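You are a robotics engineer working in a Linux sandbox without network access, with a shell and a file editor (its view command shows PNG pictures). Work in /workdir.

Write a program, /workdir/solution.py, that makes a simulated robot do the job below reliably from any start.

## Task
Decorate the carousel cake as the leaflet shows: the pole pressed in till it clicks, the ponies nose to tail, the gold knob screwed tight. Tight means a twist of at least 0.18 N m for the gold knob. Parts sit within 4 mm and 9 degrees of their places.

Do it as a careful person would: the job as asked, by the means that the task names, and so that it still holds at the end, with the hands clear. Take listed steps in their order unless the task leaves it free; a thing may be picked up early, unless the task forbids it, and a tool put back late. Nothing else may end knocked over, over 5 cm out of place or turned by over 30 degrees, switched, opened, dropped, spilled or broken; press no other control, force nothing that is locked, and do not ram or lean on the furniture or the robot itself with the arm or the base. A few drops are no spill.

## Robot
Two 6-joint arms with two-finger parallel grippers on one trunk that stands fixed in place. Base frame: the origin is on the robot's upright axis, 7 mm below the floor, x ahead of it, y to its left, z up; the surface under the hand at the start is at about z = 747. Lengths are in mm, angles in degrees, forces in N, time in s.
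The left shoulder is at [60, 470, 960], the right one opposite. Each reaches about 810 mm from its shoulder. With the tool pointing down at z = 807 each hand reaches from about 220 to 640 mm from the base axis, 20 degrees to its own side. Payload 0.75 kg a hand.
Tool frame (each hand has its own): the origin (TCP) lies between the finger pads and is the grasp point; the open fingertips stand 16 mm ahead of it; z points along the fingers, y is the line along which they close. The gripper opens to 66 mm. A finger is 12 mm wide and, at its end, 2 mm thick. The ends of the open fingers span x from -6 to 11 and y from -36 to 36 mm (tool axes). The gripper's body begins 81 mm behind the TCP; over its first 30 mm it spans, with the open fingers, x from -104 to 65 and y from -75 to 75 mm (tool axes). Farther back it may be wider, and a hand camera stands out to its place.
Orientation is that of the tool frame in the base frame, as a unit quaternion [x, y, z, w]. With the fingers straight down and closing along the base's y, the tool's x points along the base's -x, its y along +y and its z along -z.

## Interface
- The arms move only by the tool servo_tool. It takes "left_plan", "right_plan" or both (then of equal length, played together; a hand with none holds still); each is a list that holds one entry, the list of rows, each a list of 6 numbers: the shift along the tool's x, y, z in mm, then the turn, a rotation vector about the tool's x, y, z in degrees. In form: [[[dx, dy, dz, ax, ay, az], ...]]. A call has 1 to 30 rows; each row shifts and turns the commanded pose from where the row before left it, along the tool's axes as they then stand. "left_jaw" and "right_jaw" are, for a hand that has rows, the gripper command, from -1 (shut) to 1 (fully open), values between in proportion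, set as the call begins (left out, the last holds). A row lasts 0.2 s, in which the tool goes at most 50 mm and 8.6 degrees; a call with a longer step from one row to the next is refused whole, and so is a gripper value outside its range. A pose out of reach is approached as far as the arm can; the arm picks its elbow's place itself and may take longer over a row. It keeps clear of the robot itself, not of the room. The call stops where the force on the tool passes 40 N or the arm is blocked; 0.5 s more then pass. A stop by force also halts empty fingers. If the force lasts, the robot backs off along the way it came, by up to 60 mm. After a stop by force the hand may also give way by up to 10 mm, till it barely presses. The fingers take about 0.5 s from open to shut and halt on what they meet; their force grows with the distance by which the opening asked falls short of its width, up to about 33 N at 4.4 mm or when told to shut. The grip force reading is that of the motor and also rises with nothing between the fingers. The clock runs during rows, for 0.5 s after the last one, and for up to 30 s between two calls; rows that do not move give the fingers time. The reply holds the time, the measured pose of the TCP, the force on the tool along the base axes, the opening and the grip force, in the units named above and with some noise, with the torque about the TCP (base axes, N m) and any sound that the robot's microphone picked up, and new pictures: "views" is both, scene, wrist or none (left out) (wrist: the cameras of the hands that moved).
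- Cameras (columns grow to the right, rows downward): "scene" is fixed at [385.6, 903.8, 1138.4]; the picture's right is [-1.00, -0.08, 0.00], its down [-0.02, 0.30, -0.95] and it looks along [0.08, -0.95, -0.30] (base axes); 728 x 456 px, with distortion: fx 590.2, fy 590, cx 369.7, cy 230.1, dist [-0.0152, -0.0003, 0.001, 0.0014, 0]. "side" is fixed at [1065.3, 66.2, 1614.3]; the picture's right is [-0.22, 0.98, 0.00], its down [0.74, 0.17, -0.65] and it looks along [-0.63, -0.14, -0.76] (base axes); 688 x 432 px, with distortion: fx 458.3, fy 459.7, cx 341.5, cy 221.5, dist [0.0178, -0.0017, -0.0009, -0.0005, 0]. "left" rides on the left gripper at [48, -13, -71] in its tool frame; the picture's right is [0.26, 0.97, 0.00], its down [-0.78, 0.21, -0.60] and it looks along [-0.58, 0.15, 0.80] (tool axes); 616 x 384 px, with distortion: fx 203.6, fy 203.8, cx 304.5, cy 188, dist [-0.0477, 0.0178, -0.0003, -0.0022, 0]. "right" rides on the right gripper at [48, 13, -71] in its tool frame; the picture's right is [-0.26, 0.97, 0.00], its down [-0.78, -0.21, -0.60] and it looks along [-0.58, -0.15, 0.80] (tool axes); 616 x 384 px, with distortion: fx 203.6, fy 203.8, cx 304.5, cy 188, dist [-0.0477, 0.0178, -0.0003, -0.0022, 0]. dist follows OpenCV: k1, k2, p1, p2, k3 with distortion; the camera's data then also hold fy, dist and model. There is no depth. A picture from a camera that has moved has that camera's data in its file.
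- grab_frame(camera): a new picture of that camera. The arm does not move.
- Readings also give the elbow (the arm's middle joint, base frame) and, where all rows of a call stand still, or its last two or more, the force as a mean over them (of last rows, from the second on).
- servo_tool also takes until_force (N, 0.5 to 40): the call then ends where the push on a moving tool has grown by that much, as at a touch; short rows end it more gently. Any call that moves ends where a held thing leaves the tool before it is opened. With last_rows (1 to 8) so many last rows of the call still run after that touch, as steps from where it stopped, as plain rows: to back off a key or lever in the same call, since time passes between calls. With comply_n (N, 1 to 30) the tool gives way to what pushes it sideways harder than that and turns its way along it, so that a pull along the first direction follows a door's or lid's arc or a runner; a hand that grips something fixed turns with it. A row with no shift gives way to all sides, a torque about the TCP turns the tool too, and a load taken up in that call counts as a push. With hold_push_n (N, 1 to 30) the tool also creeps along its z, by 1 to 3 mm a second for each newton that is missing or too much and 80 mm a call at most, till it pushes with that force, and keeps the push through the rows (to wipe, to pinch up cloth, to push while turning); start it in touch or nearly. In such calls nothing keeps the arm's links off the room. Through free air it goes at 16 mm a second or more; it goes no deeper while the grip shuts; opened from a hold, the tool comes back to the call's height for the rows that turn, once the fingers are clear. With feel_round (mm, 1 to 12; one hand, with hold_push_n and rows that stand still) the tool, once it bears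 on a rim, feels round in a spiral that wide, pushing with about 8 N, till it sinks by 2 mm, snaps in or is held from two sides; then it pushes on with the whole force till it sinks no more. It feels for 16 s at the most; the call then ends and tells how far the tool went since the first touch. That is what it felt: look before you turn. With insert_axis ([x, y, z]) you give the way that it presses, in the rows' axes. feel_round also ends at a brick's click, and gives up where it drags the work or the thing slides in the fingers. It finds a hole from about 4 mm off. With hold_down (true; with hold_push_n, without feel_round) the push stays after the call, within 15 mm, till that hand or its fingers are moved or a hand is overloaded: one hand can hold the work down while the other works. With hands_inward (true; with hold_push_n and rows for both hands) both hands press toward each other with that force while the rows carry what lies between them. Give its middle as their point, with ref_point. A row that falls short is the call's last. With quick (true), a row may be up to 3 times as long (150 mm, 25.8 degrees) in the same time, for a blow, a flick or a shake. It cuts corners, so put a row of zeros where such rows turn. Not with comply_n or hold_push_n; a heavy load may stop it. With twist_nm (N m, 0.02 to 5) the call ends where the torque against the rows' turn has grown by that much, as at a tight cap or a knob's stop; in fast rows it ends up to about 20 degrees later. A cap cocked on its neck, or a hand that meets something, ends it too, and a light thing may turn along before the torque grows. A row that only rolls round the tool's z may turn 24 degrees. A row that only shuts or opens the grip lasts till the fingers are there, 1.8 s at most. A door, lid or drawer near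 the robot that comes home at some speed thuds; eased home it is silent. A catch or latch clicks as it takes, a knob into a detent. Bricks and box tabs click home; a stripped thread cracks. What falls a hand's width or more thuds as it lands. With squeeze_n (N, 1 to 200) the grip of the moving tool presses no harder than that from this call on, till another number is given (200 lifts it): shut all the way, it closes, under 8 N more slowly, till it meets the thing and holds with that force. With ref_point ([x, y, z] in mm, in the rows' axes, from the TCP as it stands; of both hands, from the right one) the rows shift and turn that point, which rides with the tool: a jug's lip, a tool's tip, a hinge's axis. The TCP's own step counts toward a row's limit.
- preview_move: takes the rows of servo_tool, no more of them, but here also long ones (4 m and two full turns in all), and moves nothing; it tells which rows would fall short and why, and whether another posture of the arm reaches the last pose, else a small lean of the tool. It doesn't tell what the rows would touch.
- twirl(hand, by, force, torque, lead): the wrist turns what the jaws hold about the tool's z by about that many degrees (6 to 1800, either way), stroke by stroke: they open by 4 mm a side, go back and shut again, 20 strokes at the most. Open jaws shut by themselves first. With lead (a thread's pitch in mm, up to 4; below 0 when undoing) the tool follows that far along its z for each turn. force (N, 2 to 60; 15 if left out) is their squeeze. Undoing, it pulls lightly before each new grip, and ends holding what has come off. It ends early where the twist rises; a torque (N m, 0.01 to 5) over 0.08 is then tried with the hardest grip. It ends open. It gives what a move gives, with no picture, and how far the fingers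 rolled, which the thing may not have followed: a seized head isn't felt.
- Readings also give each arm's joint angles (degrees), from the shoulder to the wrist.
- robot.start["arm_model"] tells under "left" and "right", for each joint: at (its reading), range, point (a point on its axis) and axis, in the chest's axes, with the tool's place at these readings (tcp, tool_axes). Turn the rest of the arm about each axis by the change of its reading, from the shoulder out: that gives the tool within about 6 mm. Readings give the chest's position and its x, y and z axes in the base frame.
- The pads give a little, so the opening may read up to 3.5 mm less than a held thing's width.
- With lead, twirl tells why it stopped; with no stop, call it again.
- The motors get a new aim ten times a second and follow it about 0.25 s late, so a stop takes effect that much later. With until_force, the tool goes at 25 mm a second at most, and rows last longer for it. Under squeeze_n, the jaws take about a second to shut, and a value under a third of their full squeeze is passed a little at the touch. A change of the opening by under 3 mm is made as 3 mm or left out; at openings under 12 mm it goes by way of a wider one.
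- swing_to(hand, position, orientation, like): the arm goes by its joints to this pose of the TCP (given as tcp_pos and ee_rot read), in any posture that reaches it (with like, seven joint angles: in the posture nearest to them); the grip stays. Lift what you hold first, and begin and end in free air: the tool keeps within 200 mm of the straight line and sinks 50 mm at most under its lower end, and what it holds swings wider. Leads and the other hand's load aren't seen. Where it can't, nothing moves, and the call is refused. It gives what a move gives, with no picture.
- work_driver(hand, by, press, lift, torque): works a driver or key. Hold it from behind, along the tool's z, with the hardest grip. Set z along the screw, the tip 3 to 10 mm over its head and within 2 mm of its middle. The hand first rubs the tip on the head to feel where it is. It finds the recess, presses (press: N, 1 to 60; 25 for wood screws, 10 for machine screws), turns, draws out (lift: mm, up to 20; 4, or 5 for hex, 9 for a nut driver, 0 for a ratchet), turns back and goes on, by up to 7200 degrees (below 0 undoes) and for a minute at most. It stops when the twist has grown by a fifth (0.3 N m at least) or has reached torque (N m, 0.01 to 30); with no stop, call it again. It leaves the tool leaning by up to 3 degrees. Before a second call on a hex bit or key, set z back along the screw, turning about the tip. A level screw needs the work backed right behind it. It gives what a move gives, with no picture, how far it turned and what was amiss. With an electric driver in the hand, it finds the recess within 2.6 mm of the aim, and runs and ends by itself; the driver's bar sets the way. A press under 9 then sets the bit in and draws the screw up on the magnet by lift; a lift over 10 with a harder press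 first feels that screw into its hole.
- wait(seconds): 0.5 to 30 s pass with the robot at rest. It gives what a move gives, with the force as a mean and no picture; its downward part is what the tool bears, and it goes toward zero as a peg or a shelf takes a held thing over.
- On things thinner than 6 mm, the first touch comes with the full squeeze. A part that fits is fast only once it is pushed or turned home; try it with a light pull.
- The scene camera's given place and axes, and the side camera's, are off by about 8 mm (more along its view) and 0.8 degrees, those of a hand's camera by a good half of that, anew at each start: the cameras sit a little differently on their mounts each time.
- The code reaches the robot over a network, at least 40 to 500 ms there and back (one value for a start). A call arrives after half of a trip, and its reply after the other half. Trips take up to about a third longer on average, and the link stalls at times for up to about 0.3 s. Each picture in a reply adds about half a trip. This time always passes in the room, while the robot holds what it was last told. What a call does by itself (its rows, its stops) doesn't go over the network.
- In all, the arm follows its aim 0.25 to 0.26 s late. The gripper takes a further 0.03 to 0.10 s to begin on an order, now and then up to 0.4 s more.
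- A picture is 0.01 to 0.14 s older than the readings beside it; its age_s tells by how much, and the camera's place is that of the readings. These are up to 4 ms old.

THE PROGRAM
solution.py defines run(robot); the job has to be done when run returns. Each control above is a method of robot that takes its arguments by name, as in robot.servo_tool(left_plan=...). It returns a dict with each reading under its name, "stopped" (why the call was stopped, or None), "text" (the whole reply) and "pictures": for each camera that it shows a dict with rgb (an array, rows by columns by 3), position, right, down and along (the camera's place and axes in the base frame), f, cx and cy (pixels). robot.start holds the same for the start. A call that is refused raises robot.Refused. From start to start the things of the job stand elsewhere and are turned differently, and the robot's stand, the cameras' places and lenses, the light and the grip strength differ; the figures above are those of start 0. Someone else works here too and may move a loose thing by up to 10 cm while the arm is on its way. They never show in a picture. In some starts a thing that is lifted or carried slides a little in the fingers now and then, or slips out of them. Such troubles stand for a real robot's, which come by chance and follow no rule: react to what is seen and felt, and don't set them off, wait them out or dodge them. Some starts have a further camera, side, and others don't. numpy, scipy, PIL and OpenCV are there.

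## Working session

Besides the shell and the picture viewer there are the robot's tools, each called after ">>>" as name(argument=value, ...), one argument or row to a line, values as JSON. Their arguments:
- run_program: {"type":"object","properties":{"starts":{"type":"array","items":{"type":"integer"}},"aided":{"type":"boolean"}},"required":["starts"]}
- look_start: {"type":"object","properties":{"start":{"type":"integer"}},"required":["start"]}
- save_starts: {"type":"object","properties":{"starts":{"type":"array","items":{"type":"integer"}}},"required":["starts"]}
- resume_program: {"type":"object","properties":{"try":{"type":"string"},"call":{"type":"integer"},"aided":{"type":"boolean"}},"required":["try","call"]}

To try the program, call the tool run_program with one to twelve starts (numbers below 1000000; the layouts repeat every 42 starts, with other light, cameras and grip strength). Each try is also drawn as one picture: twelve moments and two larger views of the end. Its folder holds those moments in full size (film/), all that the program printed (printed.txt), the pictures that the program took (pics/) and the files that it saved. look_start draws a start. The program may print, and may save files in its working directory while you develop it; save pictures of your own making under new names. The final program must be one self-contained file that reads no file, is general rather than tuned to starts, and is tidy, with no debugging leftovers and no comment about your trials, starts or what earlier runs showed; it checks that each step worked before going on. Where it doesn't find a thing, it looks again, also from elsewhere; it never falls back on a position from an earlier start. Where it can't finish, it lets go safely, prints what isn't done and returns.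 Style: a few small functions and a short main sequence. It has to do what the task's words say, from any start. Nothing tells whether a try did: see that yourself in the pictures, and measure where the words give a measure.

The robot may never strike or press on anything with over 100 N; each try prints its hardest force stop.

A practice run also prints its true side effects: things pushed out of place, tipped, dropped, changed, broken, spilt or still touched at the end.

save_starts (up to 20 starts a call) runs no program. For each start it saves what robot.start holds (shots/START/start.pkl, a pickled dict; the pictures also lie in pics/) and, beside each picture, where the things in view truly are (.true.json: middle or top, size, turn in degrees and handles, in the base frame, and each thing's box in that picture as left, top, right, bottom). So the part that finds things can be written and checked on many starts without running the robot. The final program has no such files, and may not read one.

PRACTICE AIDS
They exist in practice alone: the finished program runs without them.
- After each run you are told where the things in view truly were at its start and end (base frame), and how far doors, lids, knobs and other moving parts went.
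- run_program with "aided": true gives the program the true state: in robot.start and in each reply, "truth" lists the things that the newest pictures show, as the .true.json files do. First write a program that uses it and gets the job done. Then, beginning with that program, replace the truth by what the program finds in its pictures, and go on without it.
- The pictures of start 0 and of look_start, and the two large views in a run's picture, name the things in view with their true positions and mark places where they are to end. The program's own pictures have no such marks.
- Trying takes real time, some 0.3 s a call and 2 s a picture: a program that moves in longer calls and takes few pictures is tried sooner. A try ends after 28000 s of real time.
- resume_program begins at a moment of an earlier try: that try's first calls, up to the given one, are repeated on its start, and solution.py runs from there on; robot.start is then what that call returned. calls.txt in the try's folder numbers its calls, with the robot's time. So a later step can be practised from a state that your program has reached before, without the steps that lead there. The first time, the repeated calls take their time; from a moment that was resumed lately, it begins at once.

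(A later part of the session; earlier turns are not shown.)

```bash
cd /workdir && wc -l src/* dev/hook.py && cat src/a_geometry.py src/b_shapes.py src/b_shapes2.py
```

```text
  132 src/a_geometry.py
  114 src/b_shapes.py
  121 src/b_shapes2.py
  176 src/c_vision.py
  143 src/d_arm.py
   93 src/e_calibrate.py
  230 src/f_scene.py
   78 src/g_plan.py
   54 src/h_route.py
  191 src/i_handle.py
  161 src/j_job.py
   96 dev/hook.py
 1589 total
"""Decorates the carousel cake as its leaflet shows.

The arms calibrate themselves from their hand cameras, find each part by fitting its shape to the pictures,
set it in place and look whether it sits. Lengths are in mm, angles in degrees, poses are 4x4 matrices.
"""
from contextlib import suppress
from dataclasses import dataclass
from functools import cached_property, lru_cache
from itertools import combinations

import cv2
import numpy as np
from numpy.linalg import inv, norm
from scipy import ndimage
from scipy.spatial import KDTree
from scipy.spatial.transform import Rotation

# ---------------------------------------------------------------- poses and kinematics

UP = np.array([0.0, 0.0, 1.0])
UPPER_ARM, ELBOW_OFFSET, FOREARM, HAND = 300.0, 59.5, 300.0, 199.8
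JOINT_LOW = np.array([-120, -60, 26, -150, 12, -166])
JOINT_HIGH = np.array([120, 66, 168, 150, 120, 166])


def sin(angle):
    return np.sin(np.radians(angle))


def cos(angle):
    return np.cos(np.radians(angle))


def atan2(y, x):
    return np.degrees(np.arctan2(y, x))


def wrap(angle, period=360):
    return (angle + period / 2) % period - period / 2


def unit(vectors):
    return vectors / (norm(vectors, axis=-1, keepdims=True) + 1e-12)


def shift(x=0.0, y=0.0, z=0.0):
    pose = np.eye(4)
    pose[:3, 3] = x, y, z
    return pose


def turn(axis, angle):
    i, j = {"x": (1, 2), "y": (2, 0), "z": (0, 1)}[axis]
    pose = np.tile(np.eye(4), np.shape(angle) + (1, 1))
    pose[..., i, i] = pose[..., j, j] = cos(angle)
    pose[..., j, i], pose[..., i, j] = sin(angle), -sin(angle)
    return pose


def from_row(row):
    """The pose for a shift and a rotation vector."""
    pose = shift(*row[:3])
    pose[:3, :3] = cv2.Rodrigues(np.radians(row[3:6]))[0]
    return pose


def to_row(pose):
    return np.r_[pose[:3, 3], Rotation.from_matrix(pose[:3, :3]).as_rotvec(degrees=True)]


def apply(pose, points):
    return np.asarray(points, float) @ pose[:3, :3].T + pose[:3, 3]


def upright(point, yaw=0.0):
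    return shift(*point) @ turn("z", yaw)


def yaw_of(pose):
    return atan2(pose[1, 0], pose[0, 0])


def tilt_of(pose):
    return atan2(norm(pose[:2, 2]), pose[2, 2])


def between(start, end, share):
    return start @ from_row(to_row(inv(start) @ end) * share)


def camera_pose(picture):
    pose = shift(*picture["position"])
    pose[:3, :3] = Rotation.from_matrix(np.c_[picture["right"], picture["down"], picture["along"]]).as_matrix()
    return pose


def pointing(azimuth, lean, roll=0.0):
    """The tool pointing down, its fingers leaning toward the azimuth."""
    return turn("z", azimuth) @ turn("y", 180 - np.asarray(lean)) @ turn("z", roll)


def link_poses(joints):
    """The poses of the forearm (at the elbow) and of the tool, seen from the shoulder."""
    q = np.moveaxis(np.asarray(joints, float), -1, 0)
    elbow = turn("z", q[0]) @ turn("y", q[1]) @ shift(ELBOW_OFFSET, 0, UPPER_ARM) @ turn("y", q[2]) @ turn("z", q[3])
    return elbow, elbow @ shift(z=FOREARM) @ turn("y", q[4]) @ turn("z", q[5]) @ shift(z=HAND)


def solve_joints(tools):
    """The joint angles for one or many tool poses; NaN where they are out of reach."""
    wrist = tools[..., :3, 3] - HAND * tools[..., :3, 2]
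    upper, offset = np.hypot(UPPER_ARM, ELBOW_OFFSET), atan2(ELBOW_OFFSET, UPPER_ARM)
    stretch = ((wrist ** 2).sum(-1) - upper ** 2 - FOREARM ** 2) / (2 * upper * FOREARM)
    bend = np.degrees(np.arccos(np.where(abs(stretch) <= 1, stretch, np.nan)))
    waist = atan2(wrist[..., 1], wrist[..., 0])
    lift = (atan2(norm(wrist[..., :2], axis=-1), wrist[..., 2]) - offset
            - atan2(FOREARM * sin(bend), upper + FOREARM * stretch))
    rest = np.swapaxes(turn("z", waist) @ turn("y", lift + bend + offset), -1, -2) @ tools
    return np.stack([waist, lift, bend + offset, atan2(rest[..., 1, 2], rest[..., 0, 2]),
                     atan2(norm(rest[..., :2, 2], axis=-1), rest[..., 2, 2]),
                     atan2(rest[..., 2, 1], -rest[..., 2, 0])], -1)


def joint_margin(joints):
    return np.nan_to_num(np.minimum(joints - JOINT_LOW, JOINT_HIGH - joints).min(-1), nan=-99)


def within_reach(tool, reach):
    """The pose, drawn level toward the shoulder as far as the wrist needs to lie within that distance."""
    wrist = tool[:3, 3] - HAND * tool[:3, 2]
    excess = norm(wrist[:2]) - np.sqrt(max(reach ** 2 - wrist[2] ** 2, 0))
    return shift(*-max(excess, 0) * unit(wrist[:2])) @ tool


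# ---------------------------------------------------------------- shapes

# Mean and spread of each colour: log brightness, log red/green, log green/blue.
PALETTE = {
    "unknown": (4.6, 0.0, 0.0, 9, 9, 9),
    "table": (4.72, -0.36, 0.02, 0.40, 0.10, 0.07),
    "hand": (4.0, 0.0, 0.04, 0.45, 0.08, 0.10),
    "finger": (4.0, 0.0, 0.04, 0.45, 0.08, 0.10),
    "hole": (4.0, 0.1, 0.1, 0.60, 0.30, 0.30),
    "white": (5.4, 0.0, 0.03, 0.30, 0.06, 0.07),
    "grey": (4.95, 0.02, 0.06, 0.50, 0.06, 0.08),
    "gold": (4.3, 0.2, 0.75, 0.45, 0.20, 0.25),
    "board": (4.7, 0.28, 0.82, 0.35, 0.08, 0.15),
    "cake": (4.9, 0.2, 0.45, 0.60, 0.25, 0.22),
    "ring": (5.1, 0.14, 0.38, 0.30, 0.08, 0.18),
    "wood": (4.9, 0.23, 0.42, 0.35, 0.08, 0.13),
    "yellow": (4.9, 0.12, 1.05, 0.35, 0.07, 0.25),
    "pink": (5.15, 0.33, -0.18, 0.35, 0.14, 0.08),
    "sugar": (5.35, 0.1, -0.05, 0.30, 0.18, 0.11),
    "brown": (4.35, 0.45, 0.5, 0.45, 0.15, 0.2),
    "red": (4.65, 1.05, -0.12, 0.40, 0.25, 0.12),
    "sky": (5.15, -0.27, -0.13, 0.25, 0.08, 0.05),
    "blue": (4.7, -0.55, -0.50, 0.45, 0.18, 0.15),
}
COLOUR = {name: index for index, name in enumerate(PALETTE)}
COLOUR_MEAN, COLOUR_SPREAD = np.hsplit(np.array(list(PALETTE.values()), np.float32), 2)


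def circle(radius, z, sides=24, at=(0, 0), phase=0.0):
    angles = np.arange(sides) * 360 / sides + phase
    return np.c_[at[0] + radius * cos(angles), at[1] + radius * sin(angles), np.full(sides, z)]


def drum(colour, radius, low, high, top_radius=None, **how):
    return colour, circle(radius, low, **how), circle(top_radius or radius, high, **how)


def rectangle(x0, x1, y0, y1, z):
    return np.array([[x0, y0, z], [x1, y0, z], [x1, y1, z], [x0, y1, z]], float)


def box(colour, x0, x1, y0, y1, low, high):
    return colour, rectangle(x0, x1, y0, y1, low), rectangle(x0, x1, y0, y1, high)


def plate(colour, thickness, *outline):
    """An upright plate with this outline in x and z."""
    return (colour, *(np.array([[x, side * thickness / 2, z] for x, z in outline]) for side in (-1, 1)))


class Shape:
    """Convex coloured solids, each spanned between two loops of points, with samples along their edges."""

    def __init__(self, solids, spacing=1.5):
        planes, edges, self.first_plane = [], [], []
        for colour, low, high in solids:
            count, middle = len(low), (low.mean(0) + high.mean(0)) / 2
            corners = [(low[i], low[i - 1], high[i]) for i in range(count)] + [low[:3], high[:3]]
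            normals = unit(np.array([np.cross(b - a, c - a) for a, b, c in corners]))
            anchors = np.array([corner[0] for corner in corners])
            normals *= np.sign((normals * (anchors - middle)).sum(1))[:, None]
            self.first_plane.append(len(planes))
            planes += list(np.c_[normals, (normals * anchors).sum(1)])
            for i in range(count):
                for a, b, other in ((low[i], low[i - 1], count), (high[i], high[i - 1], count + 1),
                                    (low[i], high[i], (i + 1) % count)):
                    steps = int(norm(b - a) / spacing) + 1
                    edges += [(a + (b - a) * (k + 0.5) / steps, unit(b - a), normals[i], normals[other])
                              for k in range(steps)]
        self.planes, self.sharp = np.array(planes, np.float32), np.ones(len(edges), bool)
        self.points, self.tangents, *self.faces = np.array(edges).transpose(1, 0, 2)
        self.colours = np.array([COLOUR[solid[0]] for solid in solids])
        self.corners = [np.r_[low, high] for _, low, high in solids]
        self.middle, self.size = (self.points.min(0) + self.points.max(0)) / 2, np.ptp(self.points, axis=0)
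        self.radius = norm(self.points - self.middle, axis=1).max() + spacing

    def cast(self, origin, rays):
        """For each ray the distance to the first solid that it meets, and that solid's colour."""
        distance, colour = np.full(len(rays), np.inf), np.zeros(len(rays), int)
        near = norm(np.cross(self.middle - origin, rays), axis=1) < self.radius
        if near.any():
            slope = rays[near].astype(np.float32) @ self.planes[:, :3].T + np.float32(1e-12)
            reach = (self.planes[:, 3] - self.planes[:, :3] @ origin.astype(np.float32)) / slope
            enter = np.maximum.reduceat(np.where(slope < 0, reach, 0), self.first_plane, axis=1)
            leave = np.minimum.reduceat(np.where(slope > 0, reach, np.inf), self.first_plane, axis=1)
            enter[enter > leave] = np.inf
            distance[near], colour[near] = enter.min(1), self.colours[enter.argmin(1)]
        return distance, colour

    def top_view(self, pose, step):
        """Seen from above on a grid round the pose: the points met (NaN heights beside it) and their colours."""
        size = (self.radius + norm(self.middle)) // step + 4
        grid = np.dstack(np.meshgrid(*[np.arange(-size, size + 1) * step] * 2, 0.0, indexing="ij")) + pose[:3, 3]
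        eye = pose[:3, 3] + 2e4 * UP
        rays = unit(grid.reshape(-1, 3) - eye)
        distance, colour = self.cast(apply(inv(pose), eye), rays @ pose[:3, :3])
        grid[..., 2] = np.where(distance < np.inf, eye[2] + distance * rays[:, 2], np.nan).reshape(grid.shape[:2])
        return grid, colour.reshape(grid.shape[:2])

    @cached_property
    def cloud(self):
        """Points on its edges and upper faces."""
        step = 4 + self.radius / 60
        points = np.r_[self.points, self.top_view(np.eye(4), step)[0].reshape(-1, 3)]
        points = points[np.isfinite(points[:, 2])]
        return points[np.unique(points // step, axis=0, return_index=True)[1]]

    def gaps(self, points, limit):
        """For each solid, how far at least all the points lie outside it, up to the limit."""
        points = points[(abs(points - self.middle) < self.size / 2 + limit).all(1)].astype(np.float32)
        heights = self.planes[:, :3] @ points.T - self.planes[:, 3:]
        return np.array([part.max(0).min(initial=limit) for part in np.split(heights, self.first_plane[1:])])


@lru_cache(maxsize=None)
def hand_shape(opening, camera_side=0):
    """The fingers, the gripper and the wrist in the tool's frame; with a side, the hand camera too."""
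    solids = []
    for side in (-1, 1):
        loops = [rectangle(x0, x1, side * (opening / 2 + inner), side * (opening / 2 + outer), z)
                 for x0, x1, inner, outer, z in ((-3, 7.5, 0, 2.5, 16), (-8.5, 13, 0, 8, 0), (-28, 31, 4, 25, -45),
                                                 (-24, 24, 5, 26, -81))]
        solids += lofted("hand", loops)
    solids += [box("hand", -36, 32, -75, 75, -104, -81), box("hand", -45, 28, -38, 38, -235, -104),
               box("hand", -120, -70, -25, 25, -140, -88), box("hand", -70, -45, -22, 22, -140, -112)]
    if camera_side:
        solids.append(box("hand", 32, 68, -25 * camera_side, -camera_side, -88, -70))
    return Shape(solids, spacing=12)


def lofted(colour, loops):
    return [(colour, low, high) for low, high in zip(loops, loops[1:])]


def cake_shape():
    solids = [drum("board", 141.5, 0, BOARD, sides=48), drum("grey", 13, 40, 90)]
    section = [(r, 0, z) for r, z in ((22, BOARD), (94, BOARD), (104, 30), (104, 50), (96, 68), (79, 81), (58, 83),
                                      (38, 74), (22, 52))]
    solids += lofted("cake", [apply(turn("z", angle), section) for angle in range(0, 361, 20)])
    for ring in RINGS:
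        solids += [drum("ring", 17.7, BOARD, 16.5, at=ring, sides=12),
                   drum("board", 13.1, 16.5, 16.55, at=ring, sides=12)]
    shape = Shape(solids)
    radii = norm(shape.points[:, :2], axis=1)
    shape.sharp = (radii > 105) | (radii < 20) & (shape.points[:, 2] > 65)   # the sponge has no exact outline
    return shape


def deck_shape():
    return Shape([drum("sky", 74, 0, 4, sides=48), drum("sky", 12, 4, 16), drum("hole", 5.5, 16, 16.05)]
                 + [drum("gold", 7.1, 4, 17, at=socket, sides=16) for socket in SOCKETS])


def canopy_shape():
    solids = [drum("white", 78, 0, 7.5, sides=32), drum("white", 78, 7.5, 21.7, 12, sides=32),
              drum("white", 12, 21.7, 36), drum("hole", 5.5, 36, 36.05)]
    section = [[12.05, 0, 21.75], [78.05, 0, 7.55], [78.05, 0, 0], [12.05, 0, 0]]
    for stripe in range(0, 360, 45):
        solids += lofted("red", [apply(turn("z", stripe + angle), section) for angle in (0, 11.25, 22.5)])
    return Shape(solids)


def pony_shape():
    return Shape([
        drum("gold", 2.45, 0, 80, sides=12),
        plate("sugar", 11, (-16, 42.5), (-12.4, 46.4), (8.5, 46.2), (12, 42.5), (12.6, 35), (9.4, 33), (-12, 32.8),
              (-14.8, 35)),
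        plate("sugar", 8.3, (-15.2, 35.8), (-9.6, 31.7), (-15.7, 24.1), (-18.6, 25.1)),
        plate("sugar", 8.3, (8.1, 32.1), (13.3, 35.1), (17.2, 26.8), (15, 25.2)),
        plate("sugar", 8.1, (4, 45.3), (12.8, 40), (16, 55), (12, 59.8)),
        plate("sugar", 8.1, (12.8, 61.3), (21.7, 51.3), (20.2, 48), (12.8, 52.8)),
        plate("red", 11.9, (-6.7, 47), (4.4, 47), (3.3, 39), (-5.5, 39)),
        plate("brown", 5, (-15.7, 45.4), (-21.2, 42), (-20.8, 33.7), (-14.9, 34.5)),
        plate("brown", 5, (2.7, 47), (8.5, 58.5), (11.5, 58.5), (6, 47))])


def meringue_shape(colour):
    return Shape(lofted(colour, [circle(r, z, 16) for r, z in ((11, 0), (12, 7), (11.1, 15), (6.2, 22), (0.8, 29))]))


@dataclass(eq=False)
class Kind:
    """A sort of thing, and how it is handled. Its frame has the origin at the middle of its foot."""
    name: str
    shape: Shape
    period: float = 0       # the least turn after which it looks the same; 0 if it is round
    grips: tuple = ()       # the heights down to which the fingertips may reach to grip it, the best first
    width: float = 0        # its width there
    depth: float = 0        # how far it goes into or onto its place
    squeeze: float = 200

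    @property
    def stands(self):
        """Whether it can stand on the bare table."""
        return self.width > 20

    @property
    def wide(self):
        """Whether it hides what is under it from the hand that holds it."""
        return self.shape.size[0] > 100


FINGERTIPS = Shape([("finger", rectangle(-3, 7.5, side * 33, side * 35.5, 16),
                     rectangle(-5.7, 10.2, side * 33, side * 38.2, 8)) for side in (-1, 1)], spacing=0.7)
FOREARM_SHAPE = Shape([box("hand", -30, 30, -35, 35, -30, FOREARM + 25)], spacing=15)
BOARD = 12.0
RINGS = circle(122.4, BOARD, 8, phase=22.5)
SOCKETS = circle(54, 4, 6)
PONY_SEATS = [upright(socket, 60 * number + 90) for number, socket in enumerate(SOCKETS)]

PLINTH = Kind("robot's plinth", Shape([box("hand", 110, 190, -600, 600, 790, 835)], spacing=10))
CAKE = Kind("cake", cake_shape(), 45, (77,), 26)
LEAFLET = Kind("leaflet", Shape([plate("white", 422, (0, 0), (154, 267), (157, 265), (4, 0))], spacing=6), 360)
RACK = Kind("rack", Shape([box("wood", -48, 48, -108.5, 108.5, 0, 19)], spacing=3), 180)
BLOCK = Kind("block", Shape([box("wood", -55, 55, -26, 26, 0, 31)], spacing=3), 180)
PINK_MERINGUE = Kind("pink meringue", meringue_shape("pink"), 0, (5.5,), 24, 3, 5)
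YELLOW_MERINGUE = Kind("yellow meringue", meringue_shape("yellow"), 0, (5.5,), 24, 3, 5)
POLE = Kind("pole", Shape([drum("white", 5, 0, 170), drum("white", 12, 22, 34)]), 0, (37,), 10, 22)
DECK = Kind("deck", deck_shape(), 60, (6.5,), 24, 136)
BARREL = Kind("barrel", Shape([drum("white", 15, 0, 72), drum("hole", 5.5, -0.05, 72.05)]
                              + [drum("gold", 15.1, z - 1.3, z + 1.3) for z in (6.5, 36, 65.5)]), 0, (50, 36), 30, 120)
PINK_PONY = Kind("pink pony", pony_shape(), 360, (64,), 5, 13)
WHITE_PONY = Kind("white pony", pony_shape(), 360, (64,), 5, 13)
CANOPY = Kind("canopy", canopy_shape(), 45, (24,), 24, 48)
KNOB = Kind("knob", Shape([drum("gold", 13.8, 0, 13.5), drum("gold", 8, 13.5, 27.5)]), 0, (3,), 27, 6)
FLAG = Kind("flag", Shape([drum("white", 2.5, 0, 54, sides=12), plate("blue", 2, (2, 34), (27, 44), (2, 54))]),
            360, (36,), 5, 14)

KIT = ([CAKE, LEAFLET, DECK, CANOPY, RACK, BLOCK, BARREL, KNOB, POLE, FLAG]
       + [PINK_PONY, WHITE_PONY] * 3 + [PINK_MERINGUE, YELLOW_MERINGUE] * 4)
RACK_HOLES = RACK, [(x, y, 4) for x in (-28, 28) for y in (78, 0, -78)]
HOLES = {PINK_PONY: RACK_HOLES, WHITE_PONY: RACK_HOLES,
         POLE: (BLOCK, [(-28, 0, 9), (28, 0, 9)]), FLAG: (BLOCK, [(-28, 0, 4), (28, 0, 4)])}
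```

```bash
cd /workdir && cat src/c_vision.py src/d_arm.py
```

```text
# ---------------------------------------------------------------- seeing

class View:
    """One picture of a hand camera; pose is the camera's, blockers are the robot's shapes with their poses."""

    def __init__(self, picture, pose=None, blockers=()):
        self.rgb, self.pose, self.blockers = picture["rgb"], pose, list(blockers)
        self.focus = np.array([picture["f"], picture.get("fy", picture["f"])])
        self.centre = np.array([picture["cx"], picture["cy"]]) - 0.5
        self.lens = np.array(picture.get("dist", np.zeros(5)), float)
        self.cast = np.zeros(3, np.float32)
        tones = self.tones(np.dstack(np.meshgrid(*(np.arange(0, size, 6) for size in self.rgb.shape[1::-1]))))
        table = tones[colour_misfit(tones, COLOUR["table"]) < 6] - COLOUR_MEAN[COLOUR["table"]]
        self.cast = np.median(np.r_[table, np.zeros((60, 3), np.float32)], axis=0)

    def project(self, points):
        return self.project_local((points - self.pose[:3, 3]) @ self.pose[:3, :3])

    def project_local(self, points):
        depth = np.maximum(points[..., 2], 0.3 * norm(points, axis=-1))
        x, y = points[..., 0] / depth, points[..., 1] / depth
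        k1, k2, p1, p2, k3 = self.lens
        square = x * x + y * y
        gain = 1 + square * (k1 + square * (k2 + square * k3))
        return np.stack([x * gain + 2 * p1 * x * y + p2 * (square + 2 * x * x),
                         y * gain + 2 * p2 * x * y + p1 * (square + 2 * y * y)], -1) * self.focus + self.centre

    def shows(self, pixels, border=4):
        return ((pixels > border) & (pixels < np.array(self.rgb.shape[1::-1]) - 1 - border)).all(-1)

    def uncovered(self, bodies):
        """A mask of the pixels on which none of the bodies (shape, pose) falls."""
        mask = np.ones(self.rgb.shape[:2], np.uint8)
        for shape, pose in bodies:
            for corners in shape.corners:
                cv2.fillConvexPoly(mask, cv2.convexHull(self.project(apply(pose, corners)).round().astype(np.int32)), 0)
        return cv2.erode(mask, None)

    def sample(self, pixels):
        """The picture's values at a two-dimensional array of pixels."""
        return cv2.remap(self.rgb, pixels.astype(np.float32), None, cv2.INTER_LINEAR,
                         borderMode=cv2.BORDER_REPLICATE).astype(np.float32)

    def tones(self, pixels):
        """Like sample, in the palette's terms."""
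        mix = np.array([[1 / 3, 1, 0], [1 / 3, -1, 1], [1 / 3, 0, -1]], np.float32)
        return np.log(self.sample(pixels) + 12) @ mix - self.cast


def colour_misfit(tones, colour):
    return (((tones - COLOUR_MEAN[colour]) / COLOUR_SPREAD[colour]) ** 2).sum(-1)


def likeness(tones, colour):
    return 1 / (1 + (colour_misfit(tones, colour) / 12) ** 2)


def trace(view, bodies, points, table):
    """Distance and colour of what the camera sees toward each point, among the bodies (shape, pose)."""
    origin = view.pose[:3, 3]
    rays = unit(points - origin)
    distance = (table - origin[2]) / np.minimum(rays[:, 2], -1e-6)
    behind = norm((origin + rays * distance[:, None] - points)[:, :2], axis=1)
    colour = np.where(behind < 120, COLOUR["table"], COLOUR["unknown"])
    distance += 20
    for shape, pose in bodies + view.blockers:
        reach, tint = shape.cast((origin - pose[:3, 3]) @ pose[:3, :3], rays @ pose[:3, :3])
        colour, distance = np.where(reach < distance, tint, colour), np.minimum(reach, distance)
    return distance, colour


class Outline:
    """The colour edges that a shape at a pose should show in a view."""

    def __init__(self, view, shape, pose, others, table, most=260):
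        self.view = view
        sight = shape.points - apply(inv(pose), view.pose[:3, 3])
        rim = (sight * shape.faces[0]).sum(1) * (sight * shape.faces[1]).sum(1) < 0
        pixels = view.project(apply(pose, shape.points))
        chosen = np.flatnonzero(rim & shape.sharp & view.shows(pixels))
        chosen = chosen[np.sort(np.unique(pixels[chosen] // 2 @ [1, 1000], return_index=True)[1])]
        chosen = chosen[::len(chosen) // (3 * most) + 1]
        points, depth = apply(pose, shape.points[chosen]), norm(sight[chosen], axis=1)
        tangents = shape.tangents[chosen] @ pose[:3, :3].T
        aside = unit(np.cross(points - view.pose[:3, 3], tangents)) * depth[:, None] * 1.4 / view.focus[0]
        reach, colours = trace(view, others + [(shape, pose)], np.r_[points - aside, points + aside,
                                                                     points - aside / 8, points + aside / 8], table)
        reach, colours = reach.reshape(4, -1), colours.reshape(4, -1)
        by_hand = (colours == COLOUR["hand"]) & (reach < depth + 3)
        colours = np.where(colours == COLOUR["hand"], COLOUR["unknown"], colours)
        good = ((colours[0] != colours[1]) & (colours[:2] == colours[2:]).all(0) & ~by_hand.any(0)
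                & (reach[2:].max(0) > depth - 1))
        good = np.flatnonzero(good)[::good.sum() // most + 1]
        normals = unit(view.project(points + 0.1 * tangents) - pixels[chosen]) @ [[0, 1], [-1, 0]]
        normals *= np.sign((normals * (view.project(points + aside) - pixels[chosen])).sum(1))[:, None]
        self.points, self.normals, self.colours = shape.points[chosen][good], normals[good], colours[:2, good]

    def pixels(self, pose):
        return self.view.project(apply(pose, self.points))

    def strength(self, pixels, gap):
        """How much the picture looks like each edge at these pixels (tries by edges by 2), from 0 to 1."""
        first, second = self.colours
        before, after = (self.view.tones(pixels + side * gap * self.normals) for side in (-1, 1))
        swapped = (np.sqrt(colour_misfit(after, first)) + np.sqrt(colour_misfit(before, second))
                   - np.sqrt(colour_misfit(before, first)) - np.sqrt(colour_misfit(after, second)))
        contrast = np.tanh(norm(before - after, axis=-1) / 0.2)
        return likeness(before, first) * likeness(after, second) * contrast * np.clip(swapped / 2.5, 0, 1)

    def measure(self, pose, span):
        """For each edge: how far along its normal it is seen, how clearly, and which side is the brighter."""
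        steps = np.arange(-span - 2, span + 2.1, 0.5)
        pixels = self.pixels(pose) + steps[:, None, None] * self.normals
        score = self.strength(pixels, 1.5)
        values = ndimage.gaussian_filter1d(self.view.sample(pixels), 1.2, axis=0, order=1, mode="nearest")
        slope = norm(values, axis=-1)
        peak = (slope >= np.roll(slope, 1, 0)) & (slope > np.roll(slope, -1, 0)) & (abs(steps) <= span)[:, None]
        best = (score * peak * np.sqrt(slope) * np.exp(-0.5 * (steps[:, None] / span) ** 2)).argmax(0)
        each = np.arange(len(best))
        left, top, right = (slope[best + k, each] for k in (-1, 0, 1))
        offset = steps[best] + 0.25 * np.clip((right - left) / (2 * top - left - right + 1e-6), -1, 1)
        return offset, (score * peak)[best, each], np.tanh(values[best, each].sum(1) / 10)


def search_pose(outlines, posed, guess, spread, rng):
    """Random search, narrowing round by round, for the change of pose that lays the outlines on edges."""
    for scale, gap in ((1.0, 3.0), (0.45, 2.0), (0.2, 1.5)):
        tries = guess + np.r_[np.zeros((1, 6)), rng.normal(size=(350, 6))] * spread * scale
        poses = np.array([posed(change) for change in tries])
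        score = -0.004 * ((tries / spread) ** 2).sum(1) * sum(len(outline.points) for outline in outlines)
        for outline in outlines:
            points = outline.points @ poses[:, :3, :3].transpose(0, 2, 1) + poses[:, None, :3, 3]
            score += outline.strength(outline.view.project(points), gap).sum(1)
        guess = tries[score.argmax()]
    return guess


def refine_pose(outlines, posed, guess, spread, span):
    """One robust least-squares step; each view may also be shifted a little and its bright things swollen."""
    matrix, vector, hits = np.diag(spread ** -2.0), -guess / spread ** 2, []
    for outline in outlines:
        offset, clarity, brighter = outline.measure(posed(guess), span)
        base = outline.pixels(posed(guess))
        slopes = [((outline.pixels(posed(guess + 0.01 * axis)) - base) * outline.normals).sum(1) / 0.01
                  for axis in np.eye(6)]
        slopes = np.c_[np.transpose(slopes), outline.normals, brighter]
        weight = clarity / (1 + (2.5 * offset / span) ** 2) / 0.7 ** 2
        full, pull = slopes.T @ (slopes * weight[:, None]), slopes.T @ (weight * offset)
        leak = full[:6, 6:] @ inv(full[6:, 6:] + np.eye(3) / 0.3 ** 2)
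        matrix, vector = matrix + full[:6, :6] - leak @ full[6:, :6], vector + pull[:6] - leak @ pull[6:]
        hits += list((clarity > 0.15) & (abs(offset) < 1.3))
    return guess + np.linalg.solve(matrix, vector), np.sum(hits) / (len(hits) + 4)


def fit_shape(shape, pose, spread, views, others, table, frame=None):
    """Fit a shape to the views near a pose. spread: how far it may lie off, along and about the frame's axes.

    Gives the pose and the share of its edges that were seen there.
    """
    frame = upright(pose[:3, 3]) if frame is None else frame
    spread, local = np.maximum(spread, 1e-3), inv(frame) @ pose
    guess, seen, rng = np.zeros(6), 0.0, np.random.default_rng(0)

    def posed(change):
        return frame @ from_row(change) @ local

    for spans in ((), (4, 3, 3), (2.5, 2, 2, 2)):
        outlines = [Outline(view, shape, posed(guess), others, table, 260 if spans else 90) for view in views]
        outlines = [outline for outline in outlines if len(outline.points) > 5]
        if not spans:
            guess = search_pose(outlines, posed, guess, spread, rng)
        for span in spans:
            guess, seen = refine_pose(outlines, posed, guess, spread, span)
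    return posed(guess), seen


# ---------------------------------------------------------------- one arm

HOME = np.array([0.0, -25, 115, 0, 75, 0])
JOINT_STIFFNESS = np.array([150, 265, 227, 15, 37, 12])
# How far off the camera's mount (6), the shoulder's mount (6), the joints' zeros (6) and their sag (4) may be.
FAULT_SPREAD = np.array([6, 6, 10, 0.6, 0.6, 0.6, 1.5, 1.5, 1.5, 0.3, 0.3, 0.01, 1, 1, 1, 3, 3, 3, 0.5, 0.5, 0.5, 0.5])


class Trouble(Exception):
    """A step did not work."""


def joint_error(faults, joints):
    _, lift, bend, roll, pitch, _ = np.moveaxis(joints, -1, 0)
    forearm = sin(lift + bend)
    loads = [sin(lift + 11) + 0.6 * forearm - 1.2, forearm - 1, forearm * sin(roll) * sin(pitch),
             forearm * cos(roll) * cos(pitch) + cos(lift + bend) * sin(pitch)]
    error = np.zeros_like(joints) + faults[12:18]
    error[..., 1:5] += faults[18:] * np.stack(loads, -1)
    return error


def joint_play(joints):
    """How far friction makes each joint trail its command."""
    return np.array([0.25, 0.18 + 0.3 * (sin(joints[1] + 11) + sin(joints[1] + joints[2])), 0.27, 0.05, 0.05, 0.05])


def leverage(joints):
    """How far the tool goes along each axis for a degree of each joint."""
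    places = link_poses(joints + np.eye(7, 6) * 0.01)[1][:, :3, 3]
    return (places[:6] - places[6]).T / 0.01


def stretch(start, end, length, angle):
    """Even steps of the joints, in none of which the tool goes or turns farther than that."""
    poses = link_poses(np.linspace(start, end, 9))[1]
    rows = np.array([to_row(inv(a) @ b) for a, b in zip(poses, poses[1:])])
    steps = 8 * max(norm(rows[:, :3], axis=1).max() / length, norm(rows[:, 3:], axis=1).max() / angle)
    return list(np.linspace(start, end, int(steps) + 2)[1:])


class Arm:
    """Moves one arm in true joint angles, allowing for the faults of its readings and the play in its joints."""

    def __init__(self, robot, name, side):
        self.robot, self.name, self.side = robot, name, side
        self.shoulder, self.tips, self.faults = shift(60, 470 * side, 960), np.eye(4), 0 * FAULT_SPREAD
        self.held, self.grip = None, None   # the thing in the hand, and its pose in the tool's frame
        self.note(robot.start)
        self.command, self.heard = self.reading, ""
        self.mount = inv(self.shoulder @ link_poses(self.reading)[1]) @ camera_pose(robot.start["pictures"][name])

    def note(self, reply):
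        joints = np.delete(reply[f"{self.name}_joint angles"], 2) * [-self.side, 1, 1, -self.side, 1, -self.side]
        rounding = reply[f"{self.name}_tcp_pos"] - (self.shoulder @ link_poses(joints)[1])[:3, 3]
        self.reading = joints + np.linalg.pinv(leverage(joints)) @ rounding
        self.opening, self.reply = reply[f"{self.name}_grip_width"], reply

    def camera_at(self, reading, faults):
        flange = link_poses(reading + joint_error(faults, reading))[1]
        return self.shoulder @ from_row(faults[6:]) @ flange @ self.mount @ from_row(faults)

    @property
    def stand(self):
        return self.shoulder @ from_row(self.faults[6:])

    @property
    def joints(self):
        return self.reading + joint_error(self.faults, self.reading)

    @property
    def tool(self):
        return self.tool_at(self.joints)

    def tool_at(self, joints):
        return self.stand @ link_poses(joints)[1] @ self.tips

    def solve(self, tools):
        return solve_joints(inv(self.stand) @ tools @ inv(self.tips))

    def solve_nearest(self, tool, reach=603):
        return solve_joints(within_reach(inv(self.stand) @ tool @ inv(self.tips), reach))

    def bodies(self, joints, opening, camera=True):
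        return [(hand_shape(round(opening), self.side * camera), self.tool_at(joints)),
                (FOREARM_SHAPE, self.stand @ link_poses(joints)[0])]

    def send(self, rows, **options):
        for first in range(0, len(rows), 30):
            plan = [np.round(rows[first:first + 30], 4).tolist()]
            self.note(self.robot.servo_tool(**{f"{self.name}_plan": plan}, **options))
            self.heard += self.reply.get("heard", "")
            if self.reply["stopped"]:
                self.command = self.reading
                if "twist" in self.reply["stopped"]:
                    return
                raise Trouble(f"the {self.name} arm {self.reply['stopped']}")

    def follow(self, path, push=0.0, **options):
        """Go through these joint angles, the command leading each joint by its play and by a downward push (N).

        Without a push the tool is taken to be in free air, and what it misses its aim by is made up for later.
        """
        path = np.vstack([self.reading, path - joint_error(self.faults, np.array(path))])
        give = -push * np.degrees(np.degrees(leverage(path[-1])[2] / 1000) / JOINT_STIFFNESS)
        commands = [self.command]
        for joints, step in zip(path[1:], np.diff(path, axis=0)):
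            commands += stretch(commands[-1], joints + give + joint_play(joints) * np.clip(step / 0.1, -1, 1), 48, 8.3)
        poses = link_poses(commands)[1]
        self.send([to_row(inv(a) @ b) for a, b in zip(poses, poses[1:])], **options)
        if not self.reply["stopped"]:
            self.command = commands[-1] - (0 if push else 0.5) * np.clip(path[-1] - self.reading, -1, 1)

    def sweep(self, waypoints, **options):
        """Go by the joints from waypoint to waypoint, slowing down at each."""
        path = [self.joints]
        for joints in waypoints:
            path += stretch(path[-1], joints, 38, 7)
            path.insert(-1, 0.25 * path[-2] + 0.75 * joints)
        self.follow(path[1:], **options)

    def glide(self, goal, step=15.0, **options):
        """Take the tool straight to a pose."""
        row = to_row(inv(self.tool) @ goal)
        shares = np.linspace(0, 1, int(max(norm(row[:3]), 2.5 * norm(row[3:])) / step) + 2)[1:]
        self.follow([self.solve_nearest(between(self.tool, goal, share)) for share in shares], **options)

    def settle(self, goal, tolerance, point=(0, 0, 0)):
        """Correct the tool's pose in free air till that point of it is where the goal would have it."""
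        for _ in range(7):
            if norm((apply(goal, point) - apply(self.tool, point)) * [1, 1, 0.5]) < tolerance:
                break
            self.glide(goal)

    def jaw(self, opening):
        return {f"{self.name}_jaw": float(np.clip(opening / 33 - 1, -1, 1))}

    def snap(self):
        picture = self.robot.grab_frame(camera=self.name)["pictures"][self.name]
        self.reading = solve_joints(within_reach(inv(self.shoulder) @ camera_pose(picture) @ inv(self.mount), 605.5))
        return View(picture, self.camera_at(self.reading, self.faults), self.bodies(self.joints, self.opening, False))
```

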